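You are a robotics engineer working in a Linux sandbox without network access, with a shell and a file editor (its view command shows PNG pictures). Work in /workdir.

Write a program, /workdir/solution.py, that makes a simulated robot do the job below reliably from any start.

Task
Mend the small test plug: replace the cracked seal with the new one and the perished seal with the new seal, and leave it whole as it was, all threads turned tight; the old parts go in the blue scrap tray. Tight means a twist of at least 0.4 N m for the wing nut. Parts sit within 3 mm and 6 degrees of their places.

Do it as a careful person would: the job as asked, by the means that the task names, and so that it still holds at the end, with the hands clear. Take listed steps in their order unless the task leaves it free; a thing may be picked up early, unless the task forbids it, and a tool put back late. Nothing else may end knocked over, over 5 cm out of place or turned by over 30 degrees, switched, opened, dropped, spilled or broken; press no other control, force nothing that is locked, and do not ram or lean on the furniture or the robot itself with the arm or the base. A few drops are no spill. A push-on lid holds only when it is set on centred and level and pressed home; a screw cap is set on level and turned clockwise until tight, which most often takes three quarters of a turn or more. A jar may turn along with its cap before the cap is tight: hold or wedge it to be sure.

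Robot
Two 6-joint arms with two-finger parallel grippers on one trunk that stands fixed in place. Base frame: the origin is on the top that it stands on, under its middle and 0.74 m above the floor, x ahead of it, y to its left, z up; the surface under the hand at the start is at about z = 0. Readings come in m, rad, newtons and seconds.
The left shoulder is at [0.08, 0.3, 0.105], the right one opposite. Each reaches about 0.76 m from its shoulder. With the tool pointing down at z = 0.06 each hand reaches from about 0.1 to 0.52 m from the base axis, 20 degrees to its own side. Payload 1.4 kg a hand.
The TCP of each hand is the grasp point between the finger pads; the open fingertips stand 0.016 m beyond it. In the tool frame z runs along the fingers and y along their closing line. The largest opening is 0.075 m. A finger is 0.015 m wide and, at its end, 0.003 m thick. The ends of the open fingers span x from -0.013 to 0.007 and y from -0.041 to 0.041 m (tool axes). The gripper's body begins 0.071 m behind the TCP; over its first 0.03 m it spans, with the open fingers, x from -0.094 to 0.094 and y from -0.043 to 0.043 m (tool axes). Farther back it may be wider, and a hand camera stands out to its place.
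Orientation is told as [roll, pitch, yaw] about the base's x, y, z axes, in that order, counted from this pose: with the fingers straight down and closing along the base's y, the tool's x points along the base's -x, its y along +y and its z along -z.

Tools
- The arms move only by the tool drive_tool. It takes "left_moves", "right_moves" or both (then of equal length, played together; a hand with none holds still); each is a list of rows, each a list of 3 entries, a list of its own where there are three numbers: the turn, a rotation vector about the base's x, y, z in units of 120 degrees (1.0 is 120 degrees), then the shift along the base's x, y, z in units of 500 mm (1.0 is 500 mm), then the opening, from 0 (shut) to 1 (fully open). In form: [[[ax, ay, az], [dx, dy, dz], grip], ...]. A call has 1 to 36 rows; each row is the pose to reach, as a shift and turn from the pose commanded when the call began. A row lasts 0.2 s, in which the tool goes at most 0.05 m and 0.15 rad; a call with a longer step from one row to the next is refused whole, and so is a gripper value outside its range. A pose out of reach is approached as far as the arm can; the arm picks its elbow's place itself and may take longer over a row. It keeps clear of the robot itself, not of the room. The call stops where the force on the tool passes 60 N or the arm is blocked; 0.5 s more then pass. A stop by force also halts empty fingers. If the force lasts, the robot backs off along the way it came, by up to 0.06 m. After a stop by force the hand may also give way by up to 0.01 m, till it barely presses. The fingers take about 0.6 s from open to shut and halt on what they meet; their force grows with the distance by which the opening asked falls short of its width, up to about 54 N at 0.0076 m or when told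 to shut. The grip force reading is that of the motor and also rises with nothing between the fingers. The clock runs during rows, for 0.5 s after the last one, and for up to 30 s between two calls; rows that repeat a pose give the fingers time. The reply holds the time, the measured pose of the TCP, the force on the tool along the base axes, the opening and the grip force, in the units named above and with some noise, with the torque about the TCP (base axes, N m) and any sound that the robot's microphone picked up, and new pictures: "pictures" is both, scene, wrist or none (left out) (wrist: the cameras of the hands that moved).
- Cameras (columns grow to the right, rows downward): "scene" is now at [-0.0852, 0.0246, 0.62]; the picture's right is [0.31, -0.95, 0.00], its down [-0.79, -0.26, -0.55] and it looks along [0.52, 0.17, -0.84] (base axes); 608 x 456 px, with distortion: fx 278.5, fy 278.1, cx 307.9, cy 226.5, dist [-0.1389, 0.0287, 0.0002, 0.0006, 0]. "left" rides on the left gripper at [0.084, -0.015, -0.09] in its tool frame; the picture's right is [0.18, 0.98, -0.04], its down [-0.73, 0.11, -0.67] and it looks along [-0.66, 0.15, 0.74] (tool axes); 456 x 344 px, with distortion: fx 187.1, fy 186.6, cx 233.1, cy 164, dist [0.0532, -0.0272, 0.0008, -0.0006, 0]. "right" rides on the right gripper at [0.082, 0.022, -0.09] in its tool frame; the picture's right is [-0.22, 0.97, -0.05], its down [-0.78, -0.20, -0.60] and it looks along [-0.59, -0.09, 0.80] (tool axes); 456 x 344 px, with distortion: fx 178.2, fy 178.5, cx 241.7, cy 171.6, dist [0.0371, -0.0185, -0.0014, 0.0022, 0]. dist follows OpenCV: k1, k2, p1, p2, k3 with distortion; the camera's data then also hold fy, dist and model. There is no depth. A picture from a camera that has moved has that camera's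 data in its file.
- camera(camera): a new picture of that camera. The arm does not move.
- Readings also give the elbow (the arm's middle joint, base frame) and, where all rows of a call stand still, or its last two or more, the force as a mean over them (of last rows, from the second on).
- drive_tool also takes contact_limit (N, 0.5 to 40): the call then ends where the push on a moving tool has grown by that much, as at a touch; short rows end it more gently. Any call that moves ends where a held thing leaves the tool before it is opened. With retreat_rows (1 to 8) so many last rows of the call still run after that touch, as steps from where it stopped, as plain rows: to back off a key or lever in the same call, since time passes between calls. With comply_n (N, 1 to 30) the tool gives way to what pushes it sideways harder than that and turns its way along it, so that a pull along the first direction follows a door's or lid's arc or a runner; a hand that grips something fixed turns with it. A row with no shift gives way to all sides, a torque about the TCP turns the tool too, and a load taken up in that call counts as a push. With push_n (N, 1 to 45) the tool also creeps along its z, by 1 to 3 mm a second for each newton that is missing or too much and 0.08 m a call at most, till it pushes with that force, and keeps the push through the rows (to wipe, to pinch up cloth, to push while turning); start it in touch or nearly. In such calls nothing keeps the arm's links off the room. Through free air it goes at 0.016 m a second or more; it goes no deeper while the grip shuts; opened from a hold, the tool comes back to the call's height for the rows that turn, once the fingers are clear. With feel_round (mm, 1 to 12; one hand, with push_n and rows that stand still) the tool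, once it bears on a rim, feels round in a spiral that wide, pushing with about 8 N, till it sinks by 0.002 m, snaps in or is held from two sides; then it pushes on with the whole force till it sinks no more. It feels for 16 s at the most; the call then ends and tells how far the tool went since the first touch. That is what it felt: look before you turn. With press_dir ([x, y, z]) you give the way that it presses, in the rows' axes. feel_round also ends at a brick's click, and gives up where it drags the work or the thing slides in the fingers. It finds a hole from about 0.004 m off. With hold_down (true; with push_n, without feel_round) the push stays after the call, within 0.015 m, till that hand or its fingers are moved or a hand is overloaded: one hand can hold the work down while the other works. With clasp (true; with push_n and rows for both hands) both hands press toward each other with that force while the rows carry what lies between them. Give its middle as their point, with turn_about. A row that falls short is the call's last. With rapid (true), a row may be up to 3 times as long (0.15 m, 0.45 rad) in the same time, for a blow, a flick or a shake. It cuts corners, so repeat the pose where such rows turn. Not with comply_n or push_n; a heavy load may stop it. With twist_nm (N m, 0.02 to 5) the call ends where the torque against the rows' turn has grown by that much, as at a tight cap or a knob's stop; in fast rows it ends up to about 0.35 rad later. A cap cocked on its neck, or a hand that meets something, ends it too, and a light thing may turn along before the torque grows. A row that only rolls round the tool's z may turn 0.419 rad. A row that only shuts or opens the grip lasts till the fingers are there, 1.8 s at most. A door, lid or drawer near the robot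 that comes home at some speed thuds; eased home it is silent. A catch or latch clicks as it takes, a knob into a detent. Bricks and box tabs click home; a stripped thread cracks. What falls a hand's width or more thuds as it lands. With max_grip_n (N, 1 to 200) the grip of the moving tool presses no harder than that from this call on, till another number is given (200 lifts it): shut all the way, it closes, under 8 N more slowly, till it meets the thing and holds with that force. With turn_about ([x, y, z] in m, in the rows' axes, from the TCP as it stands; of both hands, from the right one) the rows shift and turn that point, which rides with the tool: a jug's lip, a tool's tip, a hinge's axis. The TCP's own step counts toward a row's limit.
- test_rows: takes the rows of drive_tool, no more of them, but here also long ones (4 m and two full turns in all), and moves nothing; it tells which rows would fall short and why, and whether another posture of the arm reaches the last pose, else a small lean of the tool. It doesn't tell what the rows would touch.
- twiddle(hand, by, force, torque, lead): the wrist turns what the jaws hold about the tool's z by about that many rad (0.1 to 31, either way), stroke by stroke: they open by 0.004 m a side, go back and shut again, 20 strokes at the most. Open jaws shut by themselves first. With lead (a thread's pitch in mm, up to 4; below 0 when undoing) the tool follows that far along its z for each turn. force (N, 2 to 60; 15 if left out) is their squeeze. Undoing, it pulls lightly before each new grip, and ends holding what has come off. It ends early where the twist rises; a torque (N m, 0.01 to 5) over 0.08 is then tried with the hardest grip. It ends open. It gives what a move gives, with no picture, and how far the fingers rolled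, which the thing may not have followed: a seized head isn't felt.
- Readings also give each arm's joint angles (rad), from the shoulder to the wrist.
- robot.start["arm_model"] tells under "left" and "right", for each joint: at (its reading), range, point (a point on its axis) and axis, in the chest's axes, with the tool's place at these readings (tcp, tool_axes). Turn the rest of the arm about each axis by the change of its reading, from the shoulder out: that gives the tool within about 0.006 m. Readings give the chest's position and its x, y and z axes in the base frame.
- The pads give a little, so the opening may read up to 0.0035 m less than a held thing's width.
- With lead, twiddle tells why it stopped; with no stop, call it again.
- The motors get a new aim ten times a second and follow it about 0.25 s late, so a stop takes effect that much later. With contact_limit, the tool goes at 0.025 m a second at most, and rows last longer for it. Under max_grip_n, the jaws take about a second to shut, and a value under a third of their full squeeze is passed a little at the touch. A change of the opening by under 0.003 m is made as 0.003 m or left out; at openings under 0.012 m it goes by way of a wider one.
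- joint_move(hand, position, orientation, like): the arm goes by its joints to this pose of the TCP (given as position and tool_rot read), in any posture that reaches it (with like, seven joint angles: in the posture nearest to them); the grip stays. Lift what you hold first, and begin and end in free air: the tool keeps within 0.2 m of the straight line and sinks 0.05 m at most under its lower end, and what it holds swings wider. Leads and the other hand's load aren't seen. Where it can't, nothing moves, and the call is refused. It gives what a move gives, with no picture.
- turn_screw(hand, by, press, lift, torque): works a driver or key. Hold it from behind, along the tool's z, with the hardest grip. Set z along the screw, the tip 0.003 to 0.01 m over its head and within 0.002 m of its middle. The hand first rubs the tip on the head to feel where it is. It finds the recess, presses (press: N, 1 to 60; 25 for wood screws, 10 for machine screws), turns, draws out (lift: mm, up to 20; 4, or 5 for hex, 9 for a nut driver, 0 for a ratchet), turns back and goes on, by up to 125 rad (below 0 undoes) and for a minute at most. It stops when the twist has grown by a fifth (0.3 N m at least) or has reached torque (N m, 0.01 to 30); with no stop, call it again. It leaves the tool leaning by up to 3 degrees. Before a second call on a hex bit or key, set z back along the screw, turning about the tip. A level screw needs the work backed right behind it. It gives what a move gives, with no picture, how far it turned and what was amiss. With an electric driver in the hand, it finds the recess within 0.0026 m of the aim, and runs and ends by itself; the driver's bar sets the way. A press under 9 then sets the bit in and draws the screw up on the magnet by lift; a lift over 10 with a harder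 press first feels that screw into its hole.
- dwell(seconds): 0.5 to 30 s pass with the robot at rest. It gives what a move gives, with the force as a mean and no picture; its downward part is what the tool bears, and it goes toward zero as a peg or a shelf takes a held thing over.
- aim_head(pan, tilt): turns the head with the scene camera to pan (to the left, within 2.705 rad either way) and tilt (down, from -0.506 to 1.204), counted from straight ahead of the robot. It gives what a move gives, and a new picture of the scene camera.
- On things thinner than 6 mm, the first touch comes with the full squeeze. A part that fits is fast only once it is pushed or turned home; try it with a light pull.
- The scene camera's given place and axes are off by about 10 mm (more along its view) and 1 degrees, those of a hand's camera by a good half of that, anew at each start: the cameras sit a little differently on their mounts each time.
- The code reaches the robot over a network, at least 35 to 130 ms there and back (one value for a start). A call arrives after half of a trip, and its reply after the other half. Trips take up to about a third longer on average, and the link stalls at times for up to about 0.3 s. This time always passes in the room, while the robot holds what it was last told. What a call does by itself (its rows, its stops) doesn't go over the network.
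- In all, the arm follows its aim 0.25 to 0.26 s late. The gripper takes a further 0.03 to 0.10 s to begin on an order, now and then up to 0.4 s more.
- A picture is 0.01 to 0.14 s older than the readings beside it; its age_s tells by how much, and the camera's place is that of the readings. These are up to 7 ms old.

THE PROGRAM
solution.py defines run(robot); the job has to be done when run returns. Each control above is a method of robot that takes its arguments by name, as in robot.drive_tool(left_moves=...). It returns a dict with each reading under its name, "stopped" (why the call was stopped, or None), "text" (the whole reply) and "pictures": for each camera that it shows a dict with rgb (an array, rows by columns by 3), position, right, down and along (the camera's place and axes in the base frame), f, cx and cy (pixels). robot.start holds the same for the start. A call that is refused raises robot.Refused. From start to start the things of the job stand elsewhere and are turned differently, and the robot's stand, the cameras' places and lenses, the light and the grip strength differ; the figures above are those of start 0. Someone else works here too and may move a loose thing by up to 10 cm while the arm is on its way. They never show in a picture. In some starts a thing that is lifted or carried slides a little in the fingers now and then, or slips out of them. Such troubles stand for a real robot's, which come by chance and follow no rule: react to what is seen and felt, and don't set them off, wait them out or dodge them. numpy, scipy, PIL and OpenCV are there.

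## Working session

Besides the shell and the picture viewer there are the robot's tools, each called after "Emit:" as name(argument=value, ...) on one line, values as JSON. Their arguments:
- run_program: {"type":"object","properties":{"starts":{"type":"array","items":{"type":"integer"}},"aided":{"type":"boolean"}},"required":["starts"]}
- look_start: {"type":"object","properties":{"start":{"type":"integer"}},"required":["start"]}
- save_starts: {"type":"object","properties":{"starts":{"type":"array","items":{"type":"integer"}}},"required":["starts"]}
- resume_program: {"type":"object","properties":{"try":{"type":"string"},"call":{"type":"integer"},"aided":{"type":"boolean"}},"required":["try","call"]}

Start 0 reads:
t: 0.0
left_position: [0.3974, 0.2964, 0.1289]
left_tool_rot: [-0.005, 0.021, 0.001]
left_ft_force: [-0.3, 0.4, -0.5]
left_torque: [-0.01, 0.0, -0.02]
left_finger_gap: 0.0749
left_finger_force: 0.0
left_joint angles: [0.007, 0.454, 0.0, 1.255, 1.456, 1.566, 0.009]
left_elbow: [0.1959, 0.2991, 0.3419]
right_position: [0.3045, -0.2963, 0.1766]
right_tool_rot: [0.01, -0.475, -0.009]
right_ft_force: [-0.3, -0.5, -1.2]
right_torque: [0.02, 0.03, -0.01]
right_finger_gap: 0.0749
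right_finger_force: 0.0
right_joint angles: [0.01, -0.354, 0.0, 1.934, 1.087, 1.569, 0.017]
right_elbow: [-0.012, -0.301, 0.3532]
chest position: [-0.0002, 0.0001, 0.105]
chest axes: [[1.0, 0.0, 0.0], [0.0, 1.0, 0.0], [0.0, 0.0, 1.0]]
head pan, tilt: [0.318, 0.988]
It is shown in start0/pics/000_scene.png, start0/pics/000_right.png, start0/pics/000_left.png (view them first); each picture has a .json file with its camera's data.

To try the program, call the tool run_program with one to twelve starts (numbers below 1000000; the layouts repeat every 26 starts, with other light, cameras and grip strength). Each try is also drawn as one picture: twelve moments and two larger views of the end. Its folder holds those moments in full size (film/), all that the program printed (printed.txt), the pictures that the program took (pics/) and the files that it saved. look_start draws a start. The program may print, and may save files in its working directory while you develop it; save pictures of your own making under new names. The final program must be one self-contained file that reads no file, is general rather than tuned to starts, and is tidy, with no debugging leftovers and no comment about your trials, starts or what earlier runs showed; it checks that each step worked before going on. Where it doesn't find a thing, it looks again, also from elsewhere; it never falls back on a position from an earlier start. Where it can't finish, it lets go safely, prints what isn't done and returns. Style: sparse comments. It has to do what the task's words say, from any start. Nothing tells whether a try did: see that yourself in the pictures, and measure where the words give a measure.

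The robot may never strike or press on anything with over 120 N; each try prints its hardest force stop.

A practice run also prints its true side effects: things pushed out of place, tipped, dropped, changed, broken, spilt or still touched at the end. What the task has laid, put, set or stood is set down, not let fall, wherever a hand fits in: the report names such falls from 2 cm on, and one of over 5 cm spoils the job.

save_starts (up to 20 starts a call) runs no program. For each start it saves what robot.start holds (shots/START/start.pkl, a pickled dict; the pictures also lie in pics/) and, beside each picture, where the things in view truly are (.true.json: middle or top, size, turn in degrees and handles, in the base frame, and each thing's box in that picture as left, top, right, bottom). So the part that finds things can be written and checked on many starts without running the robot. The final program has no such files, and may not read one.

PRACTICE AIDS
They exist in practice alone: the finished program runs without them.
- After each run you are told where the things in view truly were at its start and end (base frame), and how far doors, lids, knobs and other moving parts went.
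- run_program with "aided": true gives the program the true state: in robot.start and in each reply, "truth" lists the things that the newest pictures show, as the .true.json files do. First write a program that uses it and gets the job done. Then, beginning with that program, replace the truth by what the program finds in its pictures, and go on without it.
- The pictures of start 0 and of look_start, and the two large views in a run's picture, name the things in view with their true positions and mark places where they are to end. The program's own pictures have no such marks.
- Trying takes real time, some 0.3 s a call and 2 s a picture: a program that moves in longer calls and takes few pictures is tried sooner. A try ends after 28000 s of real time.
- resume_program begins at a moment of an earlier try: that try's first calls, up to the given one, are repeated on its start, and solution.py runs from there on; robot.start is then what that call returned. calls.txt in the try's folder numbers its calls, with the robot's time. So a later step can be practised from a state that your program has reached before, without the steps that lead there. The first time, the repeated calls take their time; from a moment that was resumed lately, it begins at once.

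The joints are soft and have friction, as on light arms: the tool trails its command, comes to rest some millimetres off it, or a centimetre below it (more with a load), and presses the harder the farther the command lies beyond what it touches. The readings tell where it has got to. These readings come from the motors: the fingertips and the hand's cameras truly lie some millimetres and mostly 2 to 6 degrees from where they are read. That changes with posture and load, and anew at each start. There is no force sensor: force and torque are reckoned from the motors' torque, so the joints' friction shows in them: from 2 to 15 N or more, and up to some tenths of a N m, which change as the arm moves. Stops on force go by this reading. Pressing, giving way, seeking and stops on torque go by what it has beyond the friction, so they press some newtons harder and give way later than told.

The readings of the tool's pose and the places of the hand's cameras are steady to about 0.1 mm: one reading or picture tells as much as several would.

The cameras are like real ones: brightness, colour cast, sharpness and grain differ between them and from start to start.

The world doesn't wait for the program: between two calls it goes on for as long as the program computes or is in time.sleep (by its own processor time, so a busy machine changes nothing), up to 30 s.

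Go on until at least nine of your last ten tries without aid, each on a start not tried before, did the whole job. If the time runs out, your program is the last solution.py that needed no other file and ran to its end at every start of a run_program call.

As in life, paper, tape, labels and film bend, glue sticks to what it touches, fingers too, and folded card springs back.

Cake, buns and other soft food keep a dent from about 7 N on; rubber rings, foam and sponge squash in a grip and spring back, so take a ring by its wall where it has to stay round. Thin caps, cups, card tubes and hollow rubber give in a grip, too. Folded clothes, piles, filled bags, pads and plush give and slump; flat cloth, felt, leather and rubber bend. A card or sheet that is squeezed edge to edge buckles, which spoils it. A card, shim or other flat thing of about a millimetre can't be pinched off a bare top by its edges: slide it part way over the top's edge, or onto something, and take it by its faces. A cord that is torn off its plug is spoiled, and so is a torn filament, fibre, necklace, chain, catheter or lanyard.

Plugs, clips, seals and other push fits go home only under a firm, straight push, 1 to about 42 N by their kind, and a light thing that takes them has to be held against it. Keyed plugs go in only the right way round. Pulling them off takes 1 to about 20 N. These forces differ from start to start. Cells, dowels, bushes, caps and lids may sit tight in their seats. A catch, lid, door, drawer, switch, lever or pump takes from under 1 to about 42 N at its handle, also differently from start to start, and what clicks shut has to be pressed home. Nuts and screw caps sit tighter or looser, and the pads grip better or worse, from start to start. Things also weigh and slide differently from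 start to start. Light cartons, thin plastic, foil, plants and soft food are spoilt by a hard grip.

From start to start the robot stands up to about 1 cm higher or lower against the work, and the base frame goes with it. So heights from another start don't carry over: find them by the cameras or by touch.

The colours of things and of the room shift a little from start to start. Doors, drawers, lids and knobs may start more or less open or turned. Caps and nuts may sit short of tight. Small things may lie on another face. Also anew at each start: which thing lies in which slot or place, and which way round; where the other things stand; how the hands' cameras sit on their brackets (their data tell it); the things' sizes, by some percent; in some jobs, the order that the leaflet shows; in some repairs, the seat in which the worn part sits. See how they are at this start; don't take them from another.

```bash
cd /workdir; ls -laR . | head -50; cat start0/pics/*.json; nproc; python3 -c "import cv2, scipy, numpy; print(cv2.__version__, scipy.__version__, numpy.__version__)"; pip list 2>/dev/null
```

```text
.:
total 16
drwxr-xr-x  4 agent agent 4096 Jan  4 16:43 .
drwxr-xr-x 22 root  root  4096 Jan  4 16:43 ..
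drwxr-xr-x  2 agent agent 4096 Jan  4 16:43 pics
drwxr-xr-x  3 agent agent 4096 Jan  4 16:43 start0

./pics:
total 8
drwxr-xr-x 2 agent agent 4096 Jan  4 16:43 .
drwxr-xr-x 4 agent agent 4096 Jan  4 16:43 ..

./start0:
total 12
drwxr-xr-x 3 agent agent 4096 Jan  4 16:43 .
drwxr-xr-x 4 agent agent 4096 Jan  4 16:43 ..
drwxr-xr-x 2 agent agent 4096 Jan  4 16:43 pics

./start0/pics:
total 912
drwxr-xr-x 2 agent agent   4096 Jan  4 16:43 .
drwxr-xr-x 3 agent agent   4096 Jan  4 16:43 ..
-rw-r--r-- 1 agent agent    276 Jan  1  1970 000_left.json
-rw-r--r-- 1 agent agent 246641 Jan  1  1970 000_left.png
-rw-r--r-- 1 agent agent    277 Jan  1  1970 000_right.json
-rw-r--r-- 1 agent agent 218872 Jan  1  1970 000_right.png
-rw-r--r-- 1 agent agent    272 Jan  1  1970 000_scene.json
-rw-r--r-- 1 agent agent 439198 Jan  1  1970 000_scene.png
{"position": [0.3166, 0.2813, 0.2213], "right": [-0.1794, 0.983, 0.0385], "down": [0.7467, 0.1105, 0.6558], "along": [0.6404, 0.1464, -0.7539], "f": 187.1, "cx": 233.1, "cy": 164.0, "fy": 186.6, "dist": [0.0532, -0.0272, 0.0008, -0.0006, 0], "model": "radial", "age_s": 0.019}{"position": [0.1892, -0.2741, 0.2198], "right": [0.1775, 0.9726, 0.15], "down": [0.4171, -0.2125, 0.8837], "along": [0.8914, -0.0943, -0.4434], "f": 178.2, "cx": 241.7, "cy": 171.6, "fy": 178.5, "dist": [0.0371, -0.0185, -0.0014, 0.0022, 0], "model": "radial", "age_s": 0.041}{"position": [-0.0852, 0.0246, 0.62], "right": [0.3126, -0.9499, 0.0], "down": [-0.7932, -0.261, -0.5501], "along": [0.5225, 0.172, -0.8351], "f": 278.5, "cx": 307.9, "cy": 226.5, "fy": 278.1, "dist": [-0.1389, 0.0287, 0.0002, 0.0006, 0], "model": "radial", "age_s": 0.02}2
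4.12.0 1.16.1 2.3.5
```

View /workdir/start0/pics/000_scene.png

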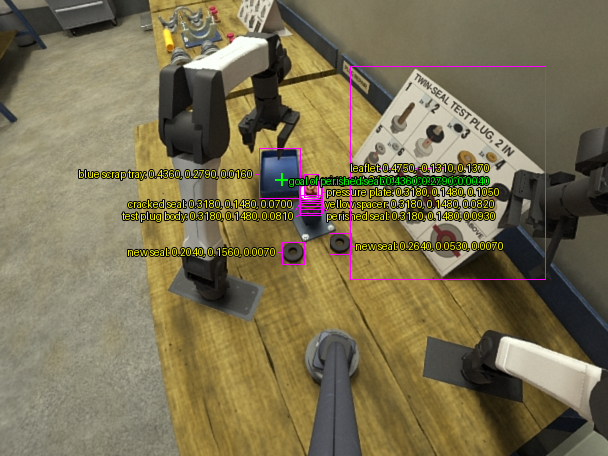

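View /workdir/start0/pics/000_right.png

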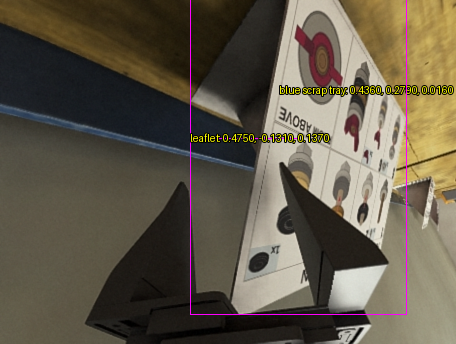

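View /workdir/start0/pics/000_left.png

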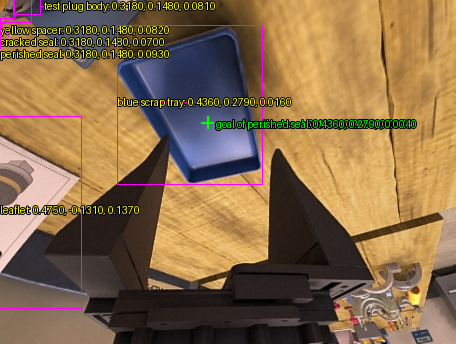

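Emit:
save_starts(starts=[0,1,2,3,4,5,6,7,8,9,10,11,12,13,14,15,16,17,18,19])

```text
shots/0: start.pkl, pics/000_scene.true.json, pics/000_right.true.json, pics/000_left.true.json
shots/1: start.pkl, pics/000_scene.true.json, pics/000_right.true.json, pics/000_left.true.json
shots/2: start.pkl, pics/000_scene.true.json, pics/000_right.true.json, pics/000_left.true.json
shots/3: start.pkl, pics/000_scene.true.json, pics/000_right.true.json, pics/000_left.true.json
shots/4: start.pkl, pics/000_scene.true.json, pics/000_right.true.json, pics/000_left.true.json
shots/5: start.pkl, pics/000_scene.true.json, pics/000_right.true.json, pics/000_left.true.json
shots/6: start.pkl, pics/000_scene.true.json, pics/000_right.true.json, pics/000_left.true.json
shots/7: start.pkl, pics/000_scene.true.json, pics/000_right.true.json, pics/000_left.true.json
shots/8: start.pkl, pics/000_scene.true.json, pics/000_right.true.json, pics/000_left.true.json
shots/9: start.pkl, pics/000_scene.true.json, pics/000_right.true.json, pics/000_left.true.json
shots/10: start.pkl, pics/000_scene.true.json, pics/000_right.true.json, pics/000_left.true.json
shots/11: start.pkl, pics/000_scene.true.json, pics/000_right.true.json, pics/000_left.true.json
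shots/12: start.pkl, pics/000_scene.true.json, pics/000_right.true.json, pics/000_left.true.json
shots/13: start.pkl, pics/000_scene.true.json, pics/000_right.true.json, pics/000_left.true.json
shots/14: start.pkl, pics/000_scene.true.json, pics/000_right.true.json, pics/000_left.true.json
shots/15: start.pkl, pics/000_scene.true.json, pics/000_right.true.json, pics/000_left.true.json
shots/16: start.pkl, pics/000_scene.true.json, pics/000_right.true.json, pics/000_left.true.json
shots/17: start.pkl, pics/000_scene.true.json, pics/000_right.true.json, pics/000_left.true.json
shots/18: start.pkl, pics/000_scene.true.json, pics/000_right.true.json, pics/000_left.true.json
shots/19: start.pkl, pics/000_scene.true.json, pics/000_right.true.json, pics/000_left.true.json
```

```bash
cd /workdir; ls shots/0 shots/0/pics; cat shots/0/pics/000_scene.true.json; echo; python3 -c "
import pickle
s=pickle.load(open('shots/0/start.pkl','rb'))
for k,v in s.items():
    if k=='pictures':
        for c,p in v.items(): print(c,{a:(b if a!='rgb' else b.shape) for a,b in p.items()})
    else: print(k,repr(v))
"
```

```text
shots/0:
pics
start.pkl

shots/0/pics:
000_left.json
000_left.png
000_left.true.json
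000_right.json
000_right.png
000_right.true.json
000_scene.json
000_scene.png
000_scene.true.json
{"time_s": 0.0, "things": [{"name": "new seal", "centre": [0.264, 0.053, 0.007], "corners": [[0.246, 0.071, 0.013], [0.248, 0.034, 0.013], [0.28, 0.033, 0.013], [0.283, 0.071, 0.013]], "top_z": 0.013, "box": [329, 233, 351, 254]}, {"name": "yellow spacer", "centre": [0.318, 0.148, 0.082], "size": [0.051, 0.051, 0.011], "yaw": -139.0, "tilt": 0, "foot_top_z": [0.076, 0.087], "box": [300, 201, 321, 209]}, {"name": "new seal", "centre": [0.204, 0.156, 0.007], "corners": [[0.198, 0.181, 0.013], [0.179, 0.148, 0.013], [0.205, 0.131, 0.013], [0.229, 0.16, 0.013]], "top_z": 0.013, "box": [282, 242, 304, 264]}, {"name": "pressure plate", "centre": [0.318, 0.148, 0.105], "size": [0.053, 0.053, 0.011], "yaw": -139.0, "tilt": 0, "foot_top_z": [0.1, 0.11], "box": [299, 185, 322, 203]}, {"name": "wing nut", "centre": [0.318, 0.148, 0.127], "size": [0.061, 0.032, 0.034], "yaw": -139.0, "tilt": 0, "foot_top_z": [0.11, 0.144], "box": [304, 174, 318, 197]}, {"name": "cracked seal", "centre": [0.318, 0.148, 0.07], "corners": [[0.306, 0.171, 0.076], [0.296, 0.134, 0.076], [0.333, 0.128, 0.07], [0.337, 0.166, 0.07]], "top_z": 0.076, "box": [299, 199, 322, 213]}, {"name": "perished seal", "centre": [0.318, 0.148, 0.093], "corners": [[0.306, 0.171, 0.087], [0.296, 0.134, 0.087], [0.333, 0.128, 0.093], [0.337, 0.166, 0.093]], "top_z": 0.1, "box": [299, 195, 322, 206]}, {"name": "blue scrap tray inside", "top": [0.436, 0.279, 0.004], "size": [0.164, 0.107], "yaw": -158.0}, {"name": "blue scrap tray", "centre": [0.436, 0.279, 0.016], "size": [0.17, 0.113, 0.031], "yaw": -158.0, "tilt": 0, "foot_top_z": [0.0, 0.031], "box": [259, 148, 300, 198]}, {"name": "test plug body", "centre": [0.318, 0.148, 0.081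], "size": [0.053, 0.051, 0.098], "yaw": -139.0, "tilt": 0, "foot_top_z": [0.032, 0.13], "box": [300, 185, 321, 215]}, {"name": "leaflet", "centre": [0.475, -0.131, 0.137], "size": [0.433, 0.199, 0.273], "yaw": -136.0, "tilt": 0, "foot_top_z": [0.0, 0.274], "box": [350, 66, 545, 279]}]}
stopped None
text 't: 0.0\nleft_position: [0.3974, 0.2964, 0.1289]\nleft_tool_rot: [-0.005, 0.021, 0.001]\nleft_ft_force: [-0.3, 0.4, -0.5]\nleft_torque: [-0.01, 0.0, -0.02]\nleft_finger_gap: 0.0749\nleft_finger_force: 0.0\nleft_joint angles: [0.007, 0.454, 0.0, 1.255, 1.456, 1.566, 0.009]\nleft_elbow: [0.1959, 0.2991, 0.3419]\nright_position: [0.3045, -0.2963, 0.1766]\nright_tool_rot: [0.01, -0.475, -0.009]\nright_ft_force: [-0.3, -0.5, -1.2]\nright_torque: [0.02, 0.03, -0.01]\nright_finger_gap: 0.0749\nright_finger_force: 0.0\nright_joint angles: [0.01, -0.354, 0.0, 1.934, 1.087, 1.569, 0.017]\nright_elbow: [-0.012, -0.301, 0.3532]\nchest position: [-0.0002, 0.0001, 0.105]\nchest axes: [[1.0, 0.0, 0.0], [0.0, 1.0, 0.0], [0.0, 0.0, 1.0]]\nhead pan, tilt: [0.318, 0.988]'
t 0.0
left_position [0.3974, 0.2964, 0.1289]
left_tool_rot [-0.005, 0.021, 0.001]
left_ft_force [-0.3, 0.4, -0.5]
left_torque [-0.01, 0.0, -0.02]
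left_finger_gap 0.0749
left_finger_force 0.0
left_joint angles [0.007, 0.454, 0.0, 1.255, 1.456, 1.566, 0.009]
left_elbow [0.1959, 0.2991, 0.3419]
right_position [0.3045, -0.2963, 0.1766]
right_tool_rot [0.01, -0.475, -0.009]
right_ft_force [-0.3, -0.5, -1.2]
right_torque [0.02, 0.03, -0.01]
right_finger_gap 0.0749
right_finger_force 0.0
right_joint angles [0.01, -0.354, 0.0, 1.934, 1.087, 1.569, 0.017]
right_elbow [-0.012, -0.301, 0.3532]
chest position [-0.0002, 0.0001, 0.105]
chest axes [[1.0, 0.0, 0.0], [0.0, 1.0, 0.0], [0.0, 0.0, 1.0]]
head pan, tilt [0.318, 0.988]
scene {'position': array([-0.0852,  0.0246,  0.62  ]), 'right': array([ 0.3126, -0.9499,  0.    ]), 'down': array([-0.7932, -0.261 , -0.5501]), 'along': array([ 0.5225,  0.172 , -0.8351]), 'f': 278.5, 'cx': 307.9, 'cy': 226.5, 'fy': 278.1, 'dist': array([-0.1389,  0.0287,  0.0002,  0.0006,  0.    ]), 'model': 'radial', 'age_s': 0.02, 'rgb': (456, 608, 3)}
right {'position': array([ 0.1892, -0.2741,  0.2198]), 'right': array([0.1775, 0.9726, 0.15  ]), 'down': array([ 0.4171, -0.2125,  0.8837]), 'along': array([ 0.8914, -0.0943, -0.4434]), 'f': 178.2, 'cx': 241.7, 'cy': 171.6, 'fy': 178.5, 'dist': array([ 0.0371, -0.0185, -0.0014,  0.0022,  0.    ]), 'model': 'radial', 'age_s': 0.041, 'rgb': (344, 456, 3)}
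left {'position': array([0.3166, 0.2813, 0.2213]), 'right': array([-0.1794,  0.983 ,  0.0385]), 'down': array([0.7467, 0.1105, 0.6558]), 'along': array([ 0.6404,  0.1464, -0.7539]), 'f': 187.1, 'cx': 233.1, 'cy': 164.0, 'fy': 186.6, 'dist': array([ 0.0532, -0.0272,  0.0008, -0.0006,  0.    ]), 'model': 'radial', 'age_s': 0.019, 'rgb': (344, 456, 3)}
arm_model {'left': {'at': [0.00716, 0.45379, 0.00017, 1.25437, 1.45491, 1.56521, 0.0089], 'range': [[-2.58309, 3.01942], [-1.53589, 2.05949], [0.0, 0.0], [0.03491, 3.05433], [-1.53589, 1.53589], [0.03491, 3.10669], [-2.05949, 2.05949]], 'point': [[0.06, 0.3, -0.0409], [0.08, 0.2998, 0.0], [0.08, 0.2998, 0.0], [0.1957, 0.299, 0.2373], [0.4466, 0.2972, 0.2632], [0.4845, 0.297, 0.1883], [0.4443, 0.297, 0.1539]], 'axis': [[0.0, 0.0, -1.0], [0.0072, 1.0, 0.0], [0.0, 0.0, 0.0], [0.0072, 1.0, 0.0], [0.0072, 1.0, 0.0], [0.9997, -0.0072, -0.0215], [0.0215, 0.0054, 0.9998]], 'slides': [False, False, False, False, False, False, False], 'tcp': [0.3975, 0.2963, 0.0239], 'tool_axes': [[-0.9998, -0.0018, 0.0215], [-0.0019, 1.0, -0.0054], [-0.0215, -0.0054, -0.9998]]}, 'right': {'at': [0.011, -0.35465, 0.0, 1.934, 1.08717, 1.5694, 0.01676], 'range': [[-2.58309, 3.01942], [-1.53589, 2.05949], [0.0, 0.0], [0.03491, 3.05433], [-1.53589, 1.53589], [0.03491, 3.10669], [-2.05949, 2.05949]], 'point': [[0.06, -0.3, -0.0409], [0.08, -0.2998, 0.0], [0.08, -0.2998, 0.0], [-0.0117, -0.3008, 0.2476], [0.2338, -0.2981, 0.3055], [0.3028, -0.2973, 0.2578], [0.2838, -0.2975, 0.2083]], 'axis': [[0.0, 0.0, 1.0], [-0.011, 0.9999, 0.0], [0.0, 0.0, 0.0], [-0.011, 0.9999, 0.0], [-0.011, 0.9999, 0.0], [-0.8892, -0.0098, -0.4575], [0.4574, 0.0064, -0.8892]], 'slides': [False, False, False, False, False, False, False], 'tcp': [0.3046, -0.2963, 0.0717], 'tool_axes': [[-0.8892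, 0.007, -0.4574], [0.0033, 1.0, 0.0089], [0.4574, 0.0064, -0.8892]]}}
```

Emit:
save_starts(starts=[20,21,22,23,24,25,26,27,28,29,30,31,32,33,34,35,36,37,38,39])

```text
shots/20: start.pkl, pics/000_scene.true.json, pics/000_right.true.json, pics/000_left.true.json
shots/21: start.pkl, pics/000_scene.true.json, pics/000_right.true.json, pics/000_left.true.json
shots/22: start.pkl, pics/000_scene.true.json, pics/000_right.true.json, pics/000_left.true.json
shots/23: start.pkl, pics/000_scene.true.json, pics/000_right.true.json, pics/000_left.true.json
shots/24: start.pkl, pics/000_scene.true.json, pics/000_right.true.json, pics/000_left.true.json
shots/25: start.pkl, pics/000_scene.true.json, pics/000_right.true.json, pics/000_left.true.json
shots/26: start.pkl, pics/000_scene.true.json, pics/000_right.true.json, pics/000_left.true.json
shots/27: start.pkl, pics/000_scene.true.json, pics/000_right.true.json, pics/000_left.true.json
shots/28: start.pkl, pics/000_scene.true.json, pics/000_right.true.json, pics/000_left.true.json
shots/29: start.pkl, pics/000_scene.true.json, pics/000_right.true.json, pics/000_left.true.json
shots/30: start.pkl, pics/000_scene.true.json, pics/000_right.true.json, pics/000_left.true.json
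shots/31: start.pkl, pics/000_scene.true.json, pics/000_right.true.json, pics/000_left.true.json
shots/32: start.pkl, pics/000_scene.true.json, pics/000_right.true.json, pics/000_left.true.json
shots/33: start.pkl, pics/000_scene.true.json, pics/000_right.true.json, pics/000_left.true.json
shots/34: start.pkl, pics/000_scene.true.json, pics/000_right.true.json, pics/000_left.true.json
shots/35: start.pkl, pics/000_scene.true.json, pics/000_right.true.json, pics/000_left.true.json
shots/36: start.pkl, pics/000_scene.true.json, pics/000_right.true.json, pics/000_left.true.json
shots/37: start.pkl, pics/000_scene.true.json, pics/000_right.true.json, pics/000_left.true.json
shots/38: start.pkl, pics/000_scene.true.json, pics/000_right.true.json, pics/000_left.true.json
shots/39: start.pkl, pics/000_scene.true.json, pics/000_right.true.json, pics/000_left.true.json
```

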